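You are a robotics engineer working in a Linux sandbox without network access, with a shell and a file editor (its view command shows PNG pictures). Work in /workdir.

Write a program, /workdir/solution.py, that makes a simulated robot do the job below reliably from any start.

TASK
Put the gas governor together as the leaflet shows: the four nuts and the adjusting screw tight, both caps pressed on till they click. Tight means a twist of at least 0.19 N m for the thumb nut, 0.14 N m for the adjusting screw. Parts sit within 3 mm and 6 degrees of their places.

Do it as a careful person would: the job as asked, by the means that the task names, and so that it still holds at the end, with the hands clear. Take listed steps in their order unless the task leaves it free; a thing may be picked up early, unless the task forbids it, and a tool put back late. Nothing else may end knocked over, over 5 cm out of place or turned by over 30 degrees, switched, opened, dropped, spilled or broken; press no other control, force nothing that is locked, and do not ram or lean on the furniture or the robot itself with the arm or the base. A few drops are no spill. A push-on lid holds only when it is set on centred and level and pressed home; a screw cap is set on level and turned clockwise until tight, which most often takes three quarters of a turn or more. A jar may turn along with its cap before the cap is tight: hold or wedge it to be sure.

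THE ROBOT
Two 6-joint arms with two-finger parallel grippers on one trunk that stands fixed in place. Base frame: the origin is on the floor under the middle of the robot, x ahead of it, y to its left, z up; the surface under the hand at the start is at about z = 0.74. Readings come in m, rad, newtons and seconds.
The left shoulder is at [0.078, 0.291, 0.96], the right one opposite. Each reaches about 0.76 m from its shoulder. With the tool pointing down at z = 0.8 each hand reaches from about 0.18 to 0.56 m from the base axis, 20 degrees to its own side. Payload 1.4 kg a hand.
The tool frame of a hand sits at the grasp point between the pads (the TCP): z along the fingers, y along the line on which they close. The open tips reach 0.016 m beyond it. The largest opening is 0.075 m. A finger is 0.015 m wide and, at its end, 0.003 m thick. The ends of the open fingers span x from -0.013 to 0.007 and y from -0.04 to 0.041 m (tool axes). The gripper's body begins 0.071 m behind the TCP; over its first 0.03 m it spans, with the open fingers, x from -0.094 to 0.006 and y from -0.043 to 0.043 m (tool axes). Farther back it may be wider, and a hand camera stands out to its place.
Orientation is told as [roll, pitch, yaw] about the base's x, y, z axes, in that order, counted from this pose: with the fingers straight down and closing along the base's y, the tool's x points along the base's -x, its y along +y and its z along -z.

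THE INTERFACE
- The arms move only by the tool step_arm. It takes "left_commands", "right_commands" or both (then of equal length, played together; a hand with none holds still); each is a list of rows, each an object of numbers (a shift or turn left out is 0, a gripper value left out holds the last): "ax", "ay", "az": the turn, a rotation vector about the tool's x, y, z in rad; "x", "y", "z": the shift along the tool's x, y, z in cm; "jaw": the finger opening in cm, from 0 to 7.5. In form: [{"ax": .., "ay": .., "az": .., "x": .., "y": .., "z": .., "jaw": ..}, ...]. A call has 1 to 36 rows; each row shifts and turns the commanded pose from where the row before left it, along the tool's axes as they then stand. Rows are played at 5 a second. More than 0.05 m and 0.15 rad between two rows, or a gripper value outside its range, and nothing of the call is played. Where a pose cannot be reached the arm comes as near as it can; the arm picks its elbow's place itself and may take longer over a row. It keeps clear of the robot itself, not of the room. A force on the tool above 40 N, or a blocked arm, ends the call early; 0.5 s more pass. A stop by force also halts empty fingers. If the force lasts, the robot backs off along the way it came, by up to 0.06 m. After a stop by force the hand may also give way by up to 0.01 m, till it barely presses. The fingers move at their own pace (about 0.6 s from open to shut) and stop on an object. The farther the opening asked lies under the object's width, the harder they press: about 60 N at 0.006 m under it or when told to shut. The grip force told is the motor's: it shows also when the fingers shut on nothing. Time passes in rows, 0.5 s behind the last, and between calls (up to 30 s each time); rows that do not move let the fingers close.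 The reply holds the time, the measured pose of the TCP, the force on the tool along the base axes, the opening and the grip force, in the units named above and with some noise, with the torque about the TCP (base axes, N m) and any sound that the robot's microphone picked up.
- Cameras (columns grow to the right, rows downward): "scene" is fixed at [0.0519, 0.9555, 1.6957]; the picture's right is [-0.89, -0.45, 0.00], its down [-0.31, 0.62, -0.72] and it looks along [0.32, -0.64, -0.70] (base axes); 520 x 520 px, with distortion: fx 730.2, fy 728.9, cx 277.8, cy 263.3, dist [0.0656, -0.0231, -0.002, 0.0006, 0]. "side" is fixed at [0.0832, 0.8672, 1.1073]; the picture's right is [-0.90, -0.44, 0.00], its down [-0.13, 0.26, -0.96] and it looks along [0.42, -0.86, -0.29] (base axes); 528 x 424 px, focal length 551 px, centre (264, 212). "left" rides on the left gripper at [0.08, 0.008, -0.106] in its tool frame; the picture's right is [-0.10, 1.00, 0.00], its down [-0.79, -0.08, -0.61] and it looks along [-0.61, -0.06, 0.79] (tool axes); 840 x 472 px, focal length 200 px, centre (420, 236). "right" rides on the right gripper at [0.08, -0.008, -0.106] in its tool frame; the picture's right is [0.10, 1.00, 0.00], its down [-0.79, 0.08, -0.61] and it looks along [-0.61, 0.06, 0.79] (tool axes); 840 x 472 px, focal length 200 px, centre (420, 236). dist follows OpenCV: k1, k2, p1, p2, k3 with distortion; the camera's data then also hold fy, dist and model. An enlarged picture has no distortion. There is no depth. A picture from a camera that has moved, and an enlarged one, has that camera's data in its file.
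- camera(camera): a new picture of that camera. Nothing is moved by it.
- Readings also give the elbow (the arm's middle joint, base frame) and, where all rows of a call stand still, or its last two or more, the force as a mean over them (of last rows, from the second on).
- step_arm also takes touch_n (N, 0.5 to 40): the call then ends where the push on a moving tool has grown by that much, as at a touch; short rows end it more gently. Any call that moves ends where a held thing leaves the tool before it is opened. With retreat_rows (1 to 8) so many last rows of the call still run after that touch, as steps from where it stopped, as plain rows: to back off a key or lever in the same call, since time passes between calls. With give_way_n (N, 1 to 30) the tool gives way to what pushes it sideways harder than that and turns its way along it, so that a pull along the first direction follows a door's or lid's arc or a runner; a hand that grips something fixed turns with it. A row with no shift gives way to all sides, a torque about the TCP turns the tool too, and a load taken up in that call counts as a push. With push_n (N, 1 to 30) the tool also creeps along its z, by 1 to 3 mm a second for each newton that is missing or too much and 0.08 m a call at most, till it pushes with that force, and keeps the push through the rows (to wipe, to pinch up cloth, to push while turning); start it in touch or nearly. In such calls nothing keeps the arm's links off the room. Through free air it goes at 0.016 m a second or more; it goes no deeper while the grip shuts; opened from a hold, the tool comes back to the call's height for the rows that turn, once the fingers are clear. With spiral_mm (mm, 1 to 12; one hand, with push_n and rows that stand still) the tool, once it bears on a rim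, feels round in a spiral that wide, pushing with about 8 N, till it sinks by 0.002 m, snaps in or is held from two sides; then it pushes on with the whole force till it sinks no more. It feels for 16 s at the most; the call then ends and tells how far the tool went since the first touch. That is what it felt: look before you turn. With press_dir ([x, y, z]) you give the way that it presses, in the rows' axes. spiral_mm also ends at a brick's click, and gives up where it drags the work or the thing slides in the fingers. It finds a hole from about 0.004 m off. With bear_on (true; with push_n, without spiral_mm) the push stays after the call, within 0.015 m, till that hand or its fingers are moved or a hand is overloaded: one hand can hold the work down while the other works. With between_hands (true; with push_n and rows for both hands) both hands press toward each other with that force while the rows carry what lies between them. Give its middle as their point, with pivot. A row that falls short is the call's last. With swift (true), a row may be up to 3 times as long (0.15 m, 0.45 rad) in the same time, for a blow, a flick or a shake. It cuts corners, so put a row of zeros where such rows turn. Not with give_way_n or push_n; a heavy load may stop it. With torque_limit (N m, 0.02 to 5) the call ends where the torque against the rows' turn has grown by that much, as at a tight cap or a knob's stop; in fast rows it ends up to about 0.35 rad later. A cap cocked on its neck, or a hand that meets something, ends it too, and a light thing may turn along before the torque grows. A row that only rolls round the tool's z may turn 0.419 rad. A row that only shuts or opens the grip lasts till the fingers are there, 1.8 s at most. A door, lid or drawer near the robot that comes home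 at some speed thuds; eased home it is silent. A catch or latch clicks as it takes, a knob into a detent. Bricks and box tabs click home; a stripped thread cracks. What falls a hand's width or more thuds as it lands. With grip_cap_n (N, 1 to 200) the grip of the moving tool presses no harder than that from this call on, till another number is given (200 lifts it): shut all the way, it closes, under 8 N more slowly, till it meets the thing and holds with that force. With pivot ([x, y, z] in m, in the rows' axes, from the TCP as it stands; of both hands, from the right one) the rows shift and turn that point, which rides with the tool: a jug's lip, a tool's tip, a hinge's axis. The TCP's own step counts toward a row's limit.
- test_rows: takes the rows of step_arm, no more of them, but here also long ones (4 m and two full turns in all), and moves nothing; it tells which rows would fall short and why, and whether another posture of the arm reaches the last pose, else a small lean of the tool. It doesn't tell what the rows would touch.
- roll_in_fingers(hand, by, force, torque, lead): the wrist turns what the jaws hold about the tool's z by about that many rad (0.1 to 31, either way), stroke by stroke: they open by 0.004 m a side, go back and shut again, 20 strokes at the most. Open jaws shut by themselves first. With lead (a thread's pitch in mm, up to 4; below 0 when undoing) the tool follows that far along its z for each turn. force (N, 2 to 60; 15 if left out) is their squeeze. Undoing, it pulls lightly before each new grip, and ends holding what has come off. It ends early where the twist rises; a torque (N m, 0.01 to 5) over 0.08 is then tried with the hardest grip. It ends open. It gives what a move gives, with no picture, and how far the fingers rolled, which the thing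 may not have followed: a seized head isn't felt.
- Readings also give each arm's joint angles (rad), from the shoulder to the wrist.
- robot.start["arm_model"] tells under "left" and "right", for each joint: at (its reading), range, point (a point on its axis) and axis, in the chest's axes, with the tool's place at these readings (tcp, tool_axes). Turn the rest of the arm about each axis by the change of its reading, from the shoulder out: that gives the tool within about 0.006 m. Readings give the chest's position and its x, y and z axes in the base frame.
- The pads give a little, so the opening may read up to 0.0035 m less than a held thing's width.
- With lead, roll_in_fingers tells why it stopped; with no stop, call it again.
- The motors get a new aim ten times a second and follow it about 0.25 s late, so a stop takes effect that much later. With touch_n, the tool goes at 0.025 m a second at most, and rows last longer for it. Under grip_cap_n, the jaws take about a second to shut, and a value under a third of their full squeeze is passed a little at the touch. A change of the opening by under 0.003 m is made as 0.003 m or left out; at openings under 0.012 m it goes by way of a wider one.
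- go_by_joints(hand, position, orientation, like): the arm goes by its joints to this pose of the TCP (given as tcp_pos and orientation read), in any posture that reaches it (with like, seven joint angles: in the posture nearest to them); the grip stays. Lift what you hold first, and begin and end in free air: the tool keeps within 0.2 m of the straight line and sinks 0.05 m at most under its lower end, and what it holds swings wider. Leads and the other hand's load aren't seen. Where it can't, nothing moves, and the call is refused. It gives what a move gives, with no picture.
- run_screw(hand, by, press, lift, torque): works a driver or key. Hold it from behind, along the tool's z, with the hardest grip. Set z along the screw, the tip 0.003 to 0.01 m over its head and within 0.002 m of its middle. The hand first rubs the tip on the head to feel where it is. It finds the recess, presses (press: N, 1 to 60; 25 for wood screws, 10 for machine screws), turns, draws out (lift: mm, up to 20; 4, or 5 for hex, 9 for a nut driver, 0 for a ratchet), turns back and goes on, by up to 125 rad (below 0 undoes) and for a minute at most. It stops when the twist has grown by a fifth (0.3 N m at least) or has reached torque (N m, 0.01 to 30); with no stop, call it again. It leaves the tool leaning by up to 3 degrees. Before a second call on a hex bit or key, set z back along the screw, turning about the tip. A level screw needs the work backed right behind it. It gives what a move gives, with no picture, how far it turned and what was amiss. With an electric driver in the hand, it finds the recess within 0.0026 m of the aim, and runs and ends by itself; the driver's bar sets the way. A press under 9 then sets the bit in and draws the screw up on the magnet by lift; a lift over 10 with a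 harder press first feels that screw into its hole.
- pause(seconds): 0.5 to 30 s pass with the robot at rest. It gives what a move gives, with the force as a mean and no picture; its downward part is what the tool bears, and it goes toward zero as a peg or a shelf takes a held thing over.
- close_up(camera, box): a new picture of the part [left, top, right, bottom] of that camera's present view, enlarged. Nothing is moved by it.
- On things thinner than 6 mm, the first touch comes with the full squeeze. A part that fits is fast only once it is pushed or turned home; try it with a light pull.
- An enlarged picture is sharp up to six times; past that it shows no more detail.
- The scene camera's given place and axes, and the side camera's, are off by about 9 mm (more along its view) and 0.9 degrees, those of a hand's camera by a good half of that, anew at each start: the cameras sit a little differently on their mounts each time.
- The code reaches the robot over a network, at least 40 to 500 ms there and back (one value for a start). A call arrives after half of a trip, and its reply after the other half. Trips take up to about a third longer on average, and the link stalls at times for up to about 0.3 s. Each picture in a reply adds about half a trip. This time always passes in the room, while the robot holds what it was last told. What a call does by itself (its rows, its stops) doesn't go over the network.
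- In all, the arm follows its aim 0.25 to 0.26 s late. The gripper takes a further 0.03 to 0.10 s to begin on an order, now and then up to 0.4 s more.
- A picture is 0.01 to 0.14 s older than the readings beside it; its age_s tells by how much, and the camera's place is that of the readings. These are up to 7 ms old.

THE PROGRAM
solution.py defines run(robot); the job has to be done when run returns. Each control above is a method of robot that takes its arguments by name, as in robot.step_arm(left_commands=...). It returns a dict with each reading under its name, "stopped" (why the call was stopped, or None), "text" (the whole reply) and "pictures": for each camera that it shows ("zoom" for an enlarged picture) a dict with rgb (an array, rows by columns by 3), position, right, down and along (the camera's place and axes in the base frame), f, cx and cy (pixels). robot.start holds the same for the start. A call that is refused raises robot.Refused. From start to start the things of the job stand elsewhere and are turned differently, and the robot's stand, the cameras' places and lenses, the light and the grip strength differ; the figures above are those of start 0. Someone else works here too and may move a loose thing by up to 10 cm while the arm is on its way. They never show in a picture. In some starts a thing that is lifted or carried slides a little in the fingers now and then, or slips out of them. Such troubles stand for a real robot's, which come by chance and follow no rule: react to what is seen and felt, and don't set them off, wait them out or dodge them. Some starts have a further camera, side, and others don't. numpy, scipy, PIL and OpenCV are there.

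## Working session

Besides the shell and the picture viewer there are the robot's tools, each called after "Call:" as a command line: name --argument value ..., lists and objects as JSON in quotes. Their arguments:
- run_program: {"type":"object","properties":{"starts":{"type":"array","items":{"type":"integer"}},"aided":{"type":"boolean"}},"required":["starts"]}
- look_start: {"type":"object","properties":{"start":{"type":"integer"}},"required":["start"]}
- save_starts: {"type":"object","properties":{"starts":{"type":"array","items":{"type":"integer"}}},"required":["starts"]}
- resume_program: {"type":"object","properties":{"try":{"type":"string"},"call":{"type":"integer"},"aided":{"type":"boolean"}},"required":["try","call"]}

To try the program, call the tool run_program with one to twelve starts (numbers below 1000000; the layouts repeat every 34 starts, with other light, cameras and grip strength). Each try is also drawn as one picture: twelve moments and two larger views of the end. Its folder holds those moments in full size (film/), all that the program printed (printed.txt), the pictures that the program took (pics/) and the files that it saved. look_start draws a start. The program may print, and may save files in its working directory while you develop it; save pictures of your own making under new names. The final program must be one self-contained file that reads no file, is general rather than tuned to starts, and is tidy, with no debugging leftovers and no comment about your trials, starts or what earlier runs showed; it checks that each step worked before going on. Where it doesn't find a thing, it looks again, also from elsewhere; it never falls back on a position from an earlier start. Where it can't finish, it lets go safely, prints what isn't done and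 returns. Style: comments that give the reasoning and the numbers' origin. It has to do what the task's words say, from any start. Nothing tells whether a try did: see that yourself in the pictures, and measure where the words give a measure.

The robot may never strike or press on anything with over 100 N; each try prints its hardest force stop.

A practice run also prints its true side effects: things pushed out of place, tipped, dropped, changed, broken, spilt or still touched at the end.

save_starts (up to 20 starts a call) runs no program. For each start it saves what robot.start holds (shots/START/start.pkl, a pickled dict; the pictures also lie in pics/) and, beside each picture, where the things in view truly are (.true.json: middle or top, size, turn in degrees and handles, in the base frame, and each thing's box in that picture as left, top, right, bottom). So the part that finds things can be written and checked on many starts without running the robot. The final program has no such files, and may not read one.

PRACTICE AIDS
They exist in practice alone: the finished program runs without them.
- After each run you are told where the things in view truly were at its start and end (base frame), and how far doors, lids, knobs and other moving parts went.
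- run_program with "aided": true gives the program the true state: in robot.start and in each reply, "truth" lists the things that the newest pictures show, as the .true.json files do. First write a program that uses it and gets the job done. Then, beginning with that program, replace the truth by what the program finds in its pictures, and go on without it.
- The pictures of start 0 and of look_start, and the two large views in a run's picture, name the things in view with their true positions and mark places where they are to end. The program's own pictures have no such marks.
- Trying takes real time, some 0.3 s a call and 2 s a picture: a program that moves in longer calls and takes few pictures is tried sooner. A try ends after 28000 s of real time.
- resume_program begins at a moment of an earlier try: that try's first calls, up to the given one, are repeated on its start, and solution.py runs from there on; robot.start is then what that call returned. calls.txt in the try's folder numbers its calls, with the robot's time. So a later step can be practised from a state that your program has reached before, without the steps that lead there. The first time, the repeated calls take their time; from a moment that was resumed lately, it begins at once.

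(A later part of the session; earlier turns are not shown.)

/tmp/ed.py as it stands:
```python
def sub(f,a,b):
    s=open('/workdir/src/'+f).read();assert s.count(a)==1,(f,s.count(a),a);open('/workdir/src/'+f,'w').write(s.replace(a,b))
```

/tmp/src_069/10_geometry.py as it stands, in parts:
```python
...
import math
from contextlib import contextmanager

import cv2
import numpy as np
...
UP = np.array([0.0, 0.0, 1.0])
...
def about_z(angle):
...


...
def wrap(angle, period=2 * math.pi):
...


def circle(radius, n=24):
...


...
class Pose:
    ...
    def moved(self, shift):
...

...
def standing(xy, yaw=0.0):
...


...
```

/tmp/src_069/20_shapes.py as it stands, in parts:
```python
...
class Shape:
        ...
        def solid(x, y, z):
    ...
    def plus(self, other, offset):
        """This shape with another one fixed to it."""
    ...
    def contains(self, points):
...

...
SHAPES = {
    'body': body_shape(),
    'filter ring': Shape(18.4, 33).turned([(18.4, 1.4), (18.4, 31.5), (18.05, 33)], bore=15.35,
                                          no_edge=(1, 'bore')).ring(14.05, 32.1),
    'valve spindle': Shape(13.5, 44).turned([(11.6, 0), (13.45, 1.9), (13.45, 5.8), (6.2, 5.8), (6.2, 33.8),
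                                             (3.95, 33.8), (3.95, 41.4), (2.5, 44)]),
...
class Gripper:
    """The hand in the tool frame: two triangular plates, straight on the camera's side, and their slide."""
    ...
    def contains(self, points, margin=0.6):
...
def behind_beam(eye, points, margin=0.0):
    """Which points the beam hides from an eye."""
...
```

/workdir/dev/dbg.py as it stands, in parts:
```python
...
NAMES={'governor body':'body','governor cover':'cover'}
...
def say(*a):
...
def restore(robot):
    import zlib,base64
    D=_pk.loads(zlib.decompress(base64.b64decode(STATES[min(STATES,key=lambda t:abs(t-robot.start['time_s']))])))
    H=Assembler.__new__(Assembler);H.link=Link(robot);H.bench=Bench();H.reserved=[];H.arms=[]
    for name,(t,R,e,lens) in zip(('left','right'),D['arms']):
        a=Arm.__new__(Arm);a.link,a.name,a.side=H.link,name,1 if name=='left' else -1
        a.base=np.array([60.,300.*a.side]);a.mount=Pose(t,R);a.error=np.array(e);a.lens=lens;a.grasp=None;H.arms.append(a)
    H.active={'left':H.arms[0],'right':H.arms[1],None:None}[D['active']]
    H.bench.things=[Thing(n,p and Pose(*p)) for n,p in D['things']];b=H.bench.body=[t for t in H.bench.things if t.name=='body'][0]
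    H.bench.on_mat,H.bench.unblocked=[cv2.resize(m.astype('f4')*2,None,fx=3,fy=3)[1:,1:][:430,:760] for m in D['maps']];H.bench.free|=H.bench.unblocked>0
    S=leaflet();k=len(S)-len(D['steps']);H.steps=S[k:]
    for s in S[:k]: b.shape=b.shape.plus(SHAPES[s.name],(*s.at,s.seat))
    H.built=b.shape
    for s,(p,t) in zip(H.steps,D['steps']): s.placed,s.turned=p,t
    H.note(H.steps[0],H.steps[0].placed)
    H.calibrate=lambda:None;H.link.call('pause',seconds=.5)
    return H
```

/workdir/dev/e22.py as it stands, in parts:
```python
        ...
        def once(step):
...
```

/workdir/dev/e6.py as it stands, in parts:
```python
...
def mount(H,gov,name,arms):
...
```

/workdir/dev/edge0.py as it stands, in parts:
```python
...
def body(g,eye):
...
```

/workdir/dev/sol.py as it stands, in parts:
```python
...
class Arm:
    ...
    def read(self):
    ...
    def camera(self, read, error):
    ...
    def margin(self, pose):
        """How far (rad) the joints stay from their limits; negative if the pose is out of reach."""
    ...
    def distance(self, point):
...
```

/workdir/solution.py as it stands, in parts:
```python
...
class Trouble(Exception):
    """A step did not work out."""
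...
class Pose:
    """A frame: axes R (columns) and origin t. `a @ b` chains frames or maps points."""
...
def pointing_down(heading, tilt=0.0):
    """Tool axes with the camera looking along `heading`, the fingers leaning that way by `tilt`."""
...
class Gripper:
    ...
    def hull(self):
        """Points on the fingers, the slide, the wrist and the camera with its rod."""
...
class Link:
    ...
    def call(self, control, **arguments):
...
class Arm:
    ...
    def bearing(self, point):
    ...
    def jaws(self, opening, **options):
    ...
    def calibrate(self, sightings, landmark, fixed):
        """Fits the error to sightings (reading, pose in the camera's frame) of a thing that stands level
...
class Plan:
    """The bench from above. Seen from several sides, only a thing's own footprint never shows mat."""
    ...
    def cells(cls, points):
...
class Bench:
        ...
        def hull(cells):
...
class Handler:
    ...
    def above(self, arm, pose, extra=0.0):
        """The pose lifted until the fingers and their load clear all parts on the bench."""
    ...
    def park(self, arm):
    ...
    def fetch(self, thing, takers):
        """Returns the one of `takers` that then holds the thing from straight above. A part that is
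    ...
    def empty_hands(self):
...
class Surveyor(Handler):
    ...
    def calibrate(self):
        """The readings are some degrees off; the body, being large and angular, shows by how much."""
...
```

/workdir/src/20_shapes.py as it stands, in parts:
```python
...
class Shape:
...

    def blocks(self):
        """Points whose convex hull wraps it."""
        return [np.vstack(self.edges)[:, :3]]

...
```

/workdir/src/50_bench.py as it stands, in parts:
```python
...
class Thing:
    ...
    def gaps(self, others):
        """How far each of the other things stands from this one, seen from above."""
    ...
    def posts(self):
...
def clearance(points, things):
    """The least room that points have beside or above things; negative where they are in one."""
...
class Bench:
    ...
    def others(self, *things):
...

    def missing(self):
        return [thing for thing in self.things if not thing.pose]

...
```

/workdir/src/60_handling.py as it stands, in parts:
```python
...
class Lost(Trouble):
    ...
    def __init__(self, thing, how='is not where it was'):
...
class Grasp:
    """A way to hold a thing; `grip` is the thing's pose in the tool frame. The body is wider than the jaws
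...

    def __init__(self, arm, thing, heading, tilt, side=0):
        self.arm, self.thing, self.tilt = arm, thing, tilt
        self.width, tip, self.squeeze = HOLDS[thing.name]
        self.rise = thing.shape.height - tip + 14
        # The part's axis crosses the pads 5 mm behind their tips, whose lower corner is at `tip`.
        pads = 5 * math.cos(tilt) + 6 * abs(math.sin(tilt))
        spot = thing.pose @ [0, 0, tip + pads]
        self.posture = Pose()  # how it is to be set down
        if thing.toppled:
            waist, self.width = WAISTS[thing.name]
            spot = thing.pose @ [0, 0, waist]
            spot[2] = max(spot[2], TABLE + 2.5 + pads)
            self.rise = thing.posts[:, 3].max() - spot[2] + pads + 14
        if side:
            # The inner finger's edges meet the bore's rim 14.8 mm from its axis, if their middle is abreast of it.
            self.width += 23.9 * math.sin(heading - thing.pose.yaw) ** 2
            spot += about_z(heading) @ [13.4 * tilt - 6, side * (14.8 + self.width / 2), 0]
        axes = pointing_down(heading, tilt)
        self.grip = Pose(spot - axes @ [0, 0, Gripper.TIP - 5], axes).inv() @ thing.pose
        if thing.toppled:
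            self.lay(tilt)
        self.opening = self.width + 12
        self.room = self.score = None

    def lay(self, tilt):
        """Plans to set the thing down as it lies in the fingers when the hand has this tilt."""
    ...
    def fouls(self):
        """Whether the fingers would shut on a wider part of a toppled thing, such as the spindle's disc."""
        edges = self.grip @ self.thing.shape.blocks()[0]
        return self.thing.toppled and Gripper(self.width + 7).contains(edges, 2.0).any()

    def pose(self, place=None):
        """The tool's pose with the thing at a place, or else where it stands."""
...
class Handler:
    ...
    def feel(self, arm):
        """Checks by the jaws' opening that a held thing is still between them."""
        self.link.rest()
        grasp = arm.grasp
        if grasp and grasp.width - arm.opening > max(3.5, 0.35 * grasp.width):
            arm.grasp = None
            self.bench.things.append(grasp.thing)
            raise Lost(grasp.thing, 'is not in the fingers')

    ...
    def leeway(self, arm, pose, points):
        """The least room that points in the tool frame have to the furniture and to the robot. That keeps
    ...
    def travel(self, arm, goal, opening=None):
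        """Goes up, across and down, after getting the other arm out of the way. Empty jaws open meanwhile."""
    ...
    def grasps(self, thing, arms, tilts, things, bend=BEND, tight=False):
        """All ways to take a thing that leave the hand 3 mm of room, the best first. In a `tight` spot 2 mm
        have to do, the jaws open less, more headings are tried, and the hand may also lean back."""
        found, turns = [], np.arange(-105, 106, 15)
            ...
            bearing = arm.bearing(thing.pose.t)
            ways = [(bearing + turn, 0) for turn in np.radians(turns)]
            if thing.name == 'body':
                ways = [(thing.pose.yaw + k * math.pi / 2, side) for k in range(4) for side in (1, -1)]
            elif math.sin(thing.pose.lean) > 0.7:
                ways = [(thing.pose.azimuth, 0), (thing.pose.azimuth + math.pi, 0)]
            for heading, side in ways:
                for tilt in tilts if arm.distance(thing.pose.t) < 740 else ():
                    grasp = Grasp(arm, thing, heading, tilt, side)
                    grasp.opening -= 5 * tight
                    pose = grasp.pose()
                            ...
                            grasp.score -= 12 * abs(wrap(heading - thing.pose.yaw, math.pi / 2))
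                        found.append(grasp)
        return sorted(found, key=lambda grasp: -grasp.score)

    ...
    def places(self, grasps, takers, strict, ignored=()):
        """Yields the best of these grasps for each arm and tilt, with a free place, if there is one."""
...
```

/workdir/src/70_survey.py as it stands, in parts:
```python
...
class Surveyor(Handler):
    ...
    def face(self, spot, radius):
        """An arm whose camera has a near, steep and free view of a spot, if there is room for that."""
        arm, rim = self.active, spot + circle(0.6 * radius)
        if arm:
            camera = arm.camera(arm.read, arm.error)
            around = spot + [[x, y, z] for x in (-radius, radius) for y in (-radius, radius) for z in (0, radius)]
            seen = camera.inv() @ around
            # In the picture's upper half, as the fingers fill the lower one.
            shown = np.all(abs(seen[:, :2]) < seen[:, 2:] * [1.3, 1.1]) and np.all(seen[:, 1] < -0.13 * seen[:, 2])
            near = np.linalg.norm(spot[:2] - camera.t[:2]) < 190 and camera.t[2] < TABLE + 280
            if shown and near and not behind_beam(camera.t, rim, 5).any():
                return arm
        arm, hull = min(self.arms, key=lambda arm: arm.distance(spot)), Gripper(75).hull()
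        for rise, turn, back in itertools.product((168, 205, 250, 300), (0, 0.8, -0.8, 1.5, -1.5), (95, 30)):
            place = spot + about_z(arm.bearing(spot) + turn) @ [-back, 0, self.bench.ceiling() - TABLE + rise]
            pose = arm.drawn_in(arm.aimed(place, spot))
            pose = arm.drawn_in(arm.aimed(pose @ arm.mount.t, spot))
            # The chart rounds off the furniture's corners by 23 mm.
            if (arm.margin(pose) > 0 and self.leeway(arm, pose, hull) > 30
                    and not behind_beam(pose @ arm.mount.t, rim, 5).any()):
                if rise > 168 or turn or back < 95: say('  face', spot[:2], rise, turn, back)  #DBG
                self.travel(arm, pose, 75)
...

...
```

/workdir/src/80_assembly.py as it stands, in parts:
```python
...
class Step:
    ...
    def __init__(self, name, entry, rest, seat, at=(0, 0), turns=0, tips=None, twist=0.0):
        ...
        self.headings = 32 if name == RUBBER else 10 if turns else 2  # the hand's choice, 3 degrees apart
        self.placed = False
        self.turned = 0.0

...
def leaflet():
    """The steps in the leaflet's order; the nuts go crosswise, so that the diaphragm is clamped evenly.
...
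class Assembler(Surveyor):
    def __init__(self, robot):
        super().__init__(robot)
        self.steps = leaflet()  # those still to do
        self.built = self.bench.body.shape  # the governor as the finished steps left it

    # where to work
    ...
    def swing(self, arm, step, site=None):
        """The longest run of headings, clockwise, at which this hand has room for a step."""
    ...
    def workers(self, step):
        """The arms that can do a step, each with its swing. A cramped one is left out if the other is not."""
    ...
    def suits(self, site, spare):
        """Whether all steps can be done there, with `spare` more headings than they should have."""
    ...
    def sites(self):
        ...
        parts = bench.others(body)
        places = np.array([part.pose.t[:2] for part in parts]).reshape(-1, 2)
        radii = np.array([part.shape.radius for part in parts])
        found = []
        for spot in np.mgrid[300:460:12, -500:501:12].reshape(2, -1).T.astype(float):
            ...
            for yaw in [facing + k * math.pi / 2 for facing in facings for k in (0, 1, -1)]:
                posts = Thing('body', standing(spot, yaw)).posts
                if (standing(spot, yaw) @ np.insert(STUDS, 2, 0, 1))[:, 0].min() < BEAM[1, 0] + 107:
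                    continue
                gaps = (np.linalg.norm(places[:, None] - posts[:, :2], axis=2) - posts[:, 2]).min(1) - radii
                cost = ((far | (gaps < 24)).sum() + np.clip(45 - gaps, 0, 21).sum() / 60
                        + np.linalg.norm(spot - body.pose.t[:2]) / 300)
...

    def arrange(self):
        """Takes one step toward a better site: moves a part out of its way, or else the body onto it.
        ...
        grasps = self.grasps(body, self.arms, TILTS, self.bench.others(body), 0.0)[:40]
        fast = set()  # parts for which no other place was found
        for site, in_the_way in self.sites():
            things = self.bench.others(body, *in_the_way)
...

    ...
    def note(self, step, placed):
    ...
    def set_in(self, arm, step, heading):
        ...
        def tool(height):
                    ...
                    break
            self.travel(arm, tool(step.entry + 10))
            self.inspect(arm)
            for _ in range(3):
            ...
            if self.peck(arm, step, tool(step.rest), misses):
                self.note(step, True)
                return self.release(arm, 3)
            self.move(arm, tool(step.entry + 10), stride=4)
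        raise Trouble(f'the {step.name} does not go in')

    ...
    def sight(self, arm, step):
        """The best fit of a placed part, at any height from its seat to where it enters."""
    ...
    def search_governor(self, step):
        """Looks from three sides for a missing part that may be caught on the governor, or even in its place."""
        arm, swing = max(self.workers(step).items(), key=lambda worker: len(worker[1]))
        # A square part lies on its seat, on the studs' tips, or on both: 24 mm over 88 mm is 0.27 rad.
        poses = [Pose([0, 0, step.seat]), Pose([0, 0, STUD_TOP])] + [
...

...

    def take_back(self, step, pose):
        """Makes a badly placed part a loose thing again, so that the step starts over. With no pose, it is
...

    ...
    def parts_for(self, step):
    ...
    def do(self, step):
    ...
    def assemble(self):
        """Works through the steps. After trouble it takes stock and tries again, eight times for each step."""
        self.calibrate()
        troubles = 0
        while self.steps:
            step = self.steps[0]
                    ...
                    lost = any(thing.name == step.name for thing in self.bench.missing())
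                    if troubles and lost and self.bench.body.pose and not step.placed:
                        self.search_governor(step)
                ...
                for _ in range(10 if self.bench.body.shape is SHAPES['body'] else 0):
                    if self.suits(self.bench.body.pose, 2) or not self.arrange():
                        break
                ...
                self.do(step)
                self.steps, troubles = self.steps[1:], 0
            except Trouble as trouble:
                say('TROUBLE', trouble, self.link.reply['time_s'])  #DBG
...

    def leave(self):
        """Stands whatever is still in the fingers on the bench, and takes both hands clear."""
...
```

```bash
cd /workdir; cat > /tmp/p2.py <<'EOF'
exec(open('/tmp/ed.py').read())
G='10_geometry.py';P='20_shapes.py';B='50_bench.py';H='60_handling.py';S='70_survey.py';A='80_assembly.py'
sub(G,"from contextlib import contextmanager\n","from contextlib import contextmanager\nfrom functools import cached_property\n")
sub(P,'''    def blocks(self):
        """Points whose convex hull wraps it."""''','''    @cached_property
    def filling(self):
        """Points all through the solid."""
        grid = np.mgrid[-self.radius:self.radius:20j, -self.radius:self.radius:20j, 0.5:self.height - 0.5:16j]
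        points = grid.reshape(3, -1).T
        return points[self.contains(points)]

    def blocks(self):
        """Points whose convex hull wraps it."""''')
sub(H,'''    def __init__(self, arm, thing, heading, tilt, side=0):
''','''    def __init__(self, arm, thing, heading, tilt, side=0, ahead=None):
''')
sub(H,'''            spot = thing.pose @ [0, 0, waist]
''','''            spot = thing.pose @ [0, 0, waist] + about_z(heading) @ [ahead or 0, 0, 0]
''')
sub(H,'''        if thing.toppled:
            self.lay(tilt)
        self.opening = self.width + 12
        self.room = self.score = None
''','''        self.empty = self.width - max(3.5, 0.35 * self.width)  # an opening that tells that the thing is gone
        self.makeshift = ahead is not None
        if self.makeshift:
            self.straddle()
        if thing.toppled:
            self.lay(tilt)
        self.opening = self.width + 12
        self.room = self.score = None

    def straddle(self):
        """Sets the fingers round whatever of a lying thing is between them. Being askew to it, they turn it
        as they shut, so any opening that is left will do."""
        points = self.grip @ self.thing.shape.filling
        across = points[Gripper(0).contains(points * [1, 0, 1], 3.0), 1]
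        self.grip = self.grip.moved([0, -(across.min() + across.max()) / 2, 0])
        self.width, self.empty = np.ptp(across) + 2, 4.0
''')
sub(H,"        return self.thing.toppled and Gripper(self.width + 7).contains(edges, 2.0).any()",
"        return self.thing.toppled and not self.makeshift and Gripper(self.width + 7).contains(edges, 2.0).any()")
sub(H,"if grasp and grasp.width - arm.opening > max(3.5, 0.35 * grasp.width):","if grasp and arm.opening < grasp.empty:")
sub(H,'''        have to do, the jaws open less, more headings are tried, and the hand may also lean back."""''',
'''        have to do, the jaws open less, more headings are tried, the hand may also lean back, and a lying
        thing may be taken askew."""''')
sub(H,'''            ways = [(bearing + turn, 0) for turn in np.radians(turns)]
            if thing.name == 'body':
                ways = [(thing.pose.yaw + k * math.pi / 2, side) for k in range(4) for side in (1, -1)]
            elif math.sin(thing.pose.lean) > 0.7:
                ways = [(thing.pose.azimuth, 0), (thing.pose.azimuth + math.pi, 0)]
            for heading, side in ways:
                for tilt in tilts if arm.distance(thing.pose.t) < 740 else ():
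                    grasp = Grasp(arm, thing, heading, tilt, side)
''','''            ways = [(bearing + turn, 0, None) for turn in np.radians(turns)]
            if thing.name == 'body':
                ways = [(thing.pose.yaw + k * math.pi / 2, side, None) for k in range(4) for side in (1, -1)]
            elif math.sin(thing.pose.lean) > 0.7:
                askew = [(heading, 0, ahead) for heading, _, _ in ways[::2] for ahead in (-6, 0, 6) if tight]
                ways = [(thing.pose.azimuth + k * math.pi, 0, None) for k in (0, 1)] + askew
            for heading, side, ahead in ways:
                for tilt in tilts if arm.distance(thing.pose.t) < 740 else ():
                    grasp = Grasp(arm, thing, heading, tilt, side, ahead)
''')
sub(H,'''                        found.append(grasp)
''','''                        if grasp.makeshift:
                            grasp.score -= 5 + abs(ahead) / 3 + 8 * abs(wrap(heading - thing.pose.azimuth, math.pi / 2))
                        found.append(grasp)
''')
sub(S,'''        arm, rim = self.active, spot + circle(0.6 * radius)
        if arm:
''','''        arm, rim = self.active, spot + circle(0.6 * radius)
        beside = [thing for thing in self.bench.others() if clearance(spot[None] + 5 * UP, [thing]) > 0]

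        def screened(eye):
            return clearance(np.linspace(spot + 5 * UP, eye, 40), beside) < 0
        if arm:
''')
sub(S,"if shown and near and not behind_beam(camera.t, rim, 5).any():","if shown and near and not behind_beam(camera.t, rim, 5).any() and not screened(camera.t):")
sub(S,'''        for rise, turn, back in itertools.product((168, 205, 250, 300), (0, 0.8, -0.8, 1.5, -1.5), (95, 30)):
''','''        for fussy, rise, turn, back in itertools.product((True, False), (168, 205, 250, 300),
                                                         (0, 0.8, -0.8, 1.5, -1.5), (95, 30)):
''')
sub(S,'''            # The chart rounds off the furniture's corners by 23 mm.
            if (arm.margin(pose) > 0 and self.leeway(arm, pose, hull) > 30
                    and not behind_beam(pose @ arm.mount.t, rim, 5).any()):
''','''            eye = pose @ arm.mount.t
            # The chart rounds off the furniture's corners by 23 mm.
            if (arm.margin(pose) > 0 and self.leeway(arm, pose, hull) > 30
                    and not behind_beam(eye, rim, 5).any() and not (fussy and screened(eye))):
''')
# finished steps can be reopened
sub(A,'''        self.steps = leaflet()  # those still to do
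        self.built = self.bench.body.shape  # the governor as the finished steps left it
''','''        self.done, self.steps = [], leaflet()  # those finished, and those still to do

    @property
    def built(self):
        """The governor's shape as the finished steps left it."""
        shape = SHAPES['body']
        for step in self.done:
            shape = shape.plus(step.shape, (*step.at, step.seat))
        return shape
''')
sub(A,'''        self.note(step, True)
        self.built = self.bench.body.shape
''','''        self.note(step, True)
        self.done.append(self.steps.pop(0))
''')
sub(A,"                self.steps, troubles = self.steps[1:], 0\n","                troubles = 0\n")
sub(A,'''            self.travel(arm, tool(step.entry + 10))
''','''            self.review(arm)
            self.travel(arm, tool(step.entry + 10))
''')
sub(A,'''    def take_back(self, step, pose):''','''    def review(self, arm):
        """The spring and its button stand loose, and are easily knocked off. Before the next part hides
        one of them, it has to show; else its step is taken up again."""
        if self.done and self.done[-1].name.startswith('spring'):
            fit = self.sight(arm, self.done[-1])
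            if fit.shown > 40 and fit.support < 0.2:
                self.steps.insert(0, self.done.pop())
                self.take_back(self.steps[0], None)

    def take_back(self, step, pose):''')
sub(A,"if troubles and lost and self.bench.body.pose and not step.placed:","if lost and self.bench.body.pose and not step.placed and (troubles or self.done):")
sub(A,'''        places = np.array([part.pose.t[:2] for part in parts]).reshape(-1, 2)
        radii = np.array([part.shape.radius for part in parts])
''','''        places = np.array([part.pose.t[:2] for part in parts]).reshape(-1, 2)
''')
sub(A,'''                posts = Thing('body', standing(spot, yaw)).posts
''','')
sub(A,"                gaps = (np.linalg.norm(places[:, None] - posts[:, :2], axis=2) - posts[:, 2]).min(1) - radii\n","                gaps = Thing('body', standing(spot, yaw)).gaps(parts)\n")
sub(A,'''        fast = set()  # parts for which no other place was found
''','''        fast = self.bench.pinned()  # and parts for which no other place was found
''')
sub(A,"if self.suits(self.bench.body.pose, 2) or not self.arrange():","if self.suits(self.bench.body.pose, 2) and not self.bench.pinned() or not self.arrange():")
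sub(B,'''    def missing(self):''','''    def pinned(self):
        """The parts that the body may be resting on."""
        parts = [thing for thing in self.others(self.body) if thing.grounded]
        return {part for part, gap in zip(parts, self.body.gaps(parts)) if gap < -4}

    def missing(self):''')
EOF
python3 /tmp/p2.py; sed -i 's/    H.built=b.shape/    H.done=S[:k]/' dev/dbg.py; python3 dev/build.py; cd dev; cp ../runs/069_start171/state/0358.pkl ../cases/r171.pkl; time python3 q13.py
```

```text
case_0_5_5 thumb nut ok thuL48>469,265 thuL 0
case_11_2_2 test point cap ok tesR-12>409,-109 tesR 3
case_12_5_7 thumb nut ok thuR-22>244,70 thuL 2
case_13_5_1 dust cap ok dusR-30>364,10 dusL 0
case_14_3_5 thumb nut BAD  0
case_14_4_6 thumb nut BAD  0
case_1_1_4 thumb nut BAD  0
case_3_1_3 adjusting screw ok adjL48>259,-94 adjR 0
case_3_4_7 thumb nut ok thuR-22>244,-4 thuL 2
case_3_5_9 spring button ok sprL 0
case_4_5_5 thumb nut ok thuL48>469,400 thuL 0
case_6_3_4 thumb nut BAD  1
r171 valve spindle ok valL>385,301 valL46>387,304 valL 2
real_104 filter ring ok filR37>319,-169 filR 1
real_114 diaphragm ok diaL>439,70 thuR>470,-198 sprL>363,159 diaL>274,83 diaR 2
real	0m16.:00s
user	0m16.334s
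sys	0m0.241s
```

```bash
cd /workdir; cat > /tmp/p3.py <<'EOF'
exec(open('/tmp/ed.py').read())
A='80_assembly.py'
sub(A,'''        arm, swing = max(self.workers(step).items(), key=lambda worker: len(worker[1]))
''','''        arm, swing = max(((arm, self.swing(arm, step)) for arm in self.arms), key=lambda worker: len(worker[1]))
        if not swing:
            return
''')
sub(A,"if lost and self.bench.body.pose and not step.placed and (troubles or self.done):","if lost and self.bench.body.pose and not step.placed:")
sub(A,'''        one of them, it has to show; else its step is taken up again."""
        if self.done and self.done[-1].name.startswith('spring'):
            fit = self.sight(arm, self.done[-1])
            if fit.shown > 40 and fit.support < 0.2:
                self.steps.insert(0, self.done.pop())
                self.take_back(self.steps[0], None)
''','''        one of them, it has to show; else its step is taken up again, once."""
        for step in self.done[-1:]:
            if step.name.startswith('spring') and not step.redone:
                fit = self.sight(arm, step)
                if fit.shown > 40 and fit.support < 0.2:
                    step.redone = True
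                    self.steps.insert(0, self.done.pop())
                    self.take_back(step, None)
''')
sub(A,"        self.placed = False\n        self.turned","        self.placed = self.redone = False\n        self.turned")
EOF
python3 /tmp/p3.py
cat > dev/e23.py <<'EOF'
def run(robot):
    """stress: drops parts next to things and recovers them"""
    H=Assembler(robot);t0=_time.time();seed=int(abs(robot.start['left_tcp_pos'][0]+robot.start['right_tcp_pos'][1])*1e4);rng=np.random.default_rng(seed)
    ALL=leaflet();by={s.name:s for s in ALL};late=seed%2
    H.calibrate();H.calibrate=lambda:None
    def only(step):
        swings=H.workers(step);part=min(H.parts_for(step),key=lambda p:(p is not H.want,min(a.distance(p.pose.t) for a in swings)))
        if H.want is not None and H.want.pose is None and H.want in H.bench.things: raise Trouble('still missing')
        H.got=H.fetch(part,list(swings));H.steps=[]
    H.want=None
    if late:
        do=H.do;H.steps=ALL[5:]
        def first(step): do(step);H.steps=[]
        H.do=first;H.assemble();kinds=['thumb nut']*4+['adjusting screw','test point cap','dust cap']
    else:
        H.do=only;H.assemble();H.empty_hands();kinds=['filter ring','valve spindle','valve spindle','spring','spring','spring button']
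    H.suits=lambda *a:True;H.bench.pinned=lambda:set();H.do=only
    while H.link.reply['time_s']<2300 and kinds:
        name=rng.choice(kinds);step=[s for s in leaflet() if s.name==name][0];H.want=None
        try:
            H.empty_hands();H.steps=[step];H.assemble()
        except Trouble as e: say('PREP FAILED',name,e);kinds=[k for k in kinds if k!=name];continue
        arm=H.got;g=arm.grasp;part=g.thing;body=H.bench.body;mode=rng.choice(['body','body','body','furn','part']);r=part.shape.radius
        for _ in range(20000):
            xy=rng.uniform([230,-560],[680,560]);there=Thing(name,standing(xy));cell=Plan.cells(xy);others=H.bench.others(body)
            if H.bench.on_mat[cell]<r+4 or arm.distance(xy)>500 or arm.distance(xy)<240: continue
            gb,gp,gf=there.gaps([body])[0],there.gaps(others).min(),H.bench.unblocked[cell]-r
            if min(gb,gp,gf)<2 or {'body':gb,'part':gp,'furn':gf}[mode]>22: continue
            tilt=rng.choice([0,.45,.6,.7]);axes=pointing_down(arm.bearing(xy)+rng.uniform(-1.2,1.2),tilt)
            tool=Pose([0,0,0],axes);tool=tool.moved(np.r_[xy,800]-(tool@g.grip)@[0,0,part.shape.height/2]);top=H.above(arm,tool)
            if np.linalg.norm(top.t[:2]-tool.t[:2])<1 and arm.margin(top)>.03 and H.leeway(arm,top,Gripper(75).hull())>15 and clearance(top@Gripper(75).hull(),H.bench.others())>8: break
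        else: continue
        try: H.travel(arm,top)
        except Trouble as e: say('slipped on the way',e)
        if arm.grasp: arm.jaws(g.width+20);arm.grasp=None;H.bench.things.append(part);part.pose=None
        H.link.call('pause',seconds=2);H.park(arm)
        T=[dict(t,name=NAMES.get(t['name'],t['name'])) for t in robot.camera(camera='scene').get('truth',[])]
        T=[t for t in T if t['name']==name and all(np.linalg.norm(np.array(t['centre'][:2])*1000-o.pose.t[:2])>9 for o in H.bench.others() if o.name==name)]
        t=min(T,key=lambda t:np.linalg.norm(np.array(t['centre'][:2])*1000-xy),default=None)
        what='%s %s aim %s true %s'%(name,mode,np.round(xy).astype(int),t and (np.round(np.array(t['centre'])*1000).astype(int).tolist(),t['tilt'],'gap %.0f'%Thing(name,standing(np.array(t['centre'])*1000)).gaps([body])[0]))
        start=H.link.reply['time_s'];say('DROP',what,start);H.want=part;H.steps=[step]
        ready=H.ready;H.ready=lambda s:ready(s) and part.pose is not None
        try: H.assemble();say('RESULT ok',what,start,round(H.link.reply['time_s']-start))
        except Trouble as e:
            say('RESULT FAIL',what,start,e);kinds.remove(name)
            if name!='thumb nut' : kinds=[k for k in kinds if k!=name]
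            if part in H.bench.things and part.pose is None: H.bench.things.remove(part)
            elif part in H.bench.things: part.name='stray';part.shape=SHAPES[name]
        H.ready=ready
        H.bench.things=[t for t in H.bench.things if t.pose or t is body]
    say('DONE',H.link.reply['time_s'],'real',round(_time.time()-t0));H.leave()
EOF
python3 - <<'EOF'
exec(open('/tmp/ed.py').read())
s=open('/workdir/dev/e23.py').read()
s=s.replace("elif part in H.bench.things: part.name='stray';part.shape=SHAPES[name]","elif part in H.bench.things: H.bench.things.remove(part)")
open('/workdir/dev/e23.py','w').write(s)
EOF
python3 dev/build.py dev/dbg.py dev/e23.py; python3 -c "import ast;ast.parse(open('solution.py').read())"
```

```text
(no output)
```

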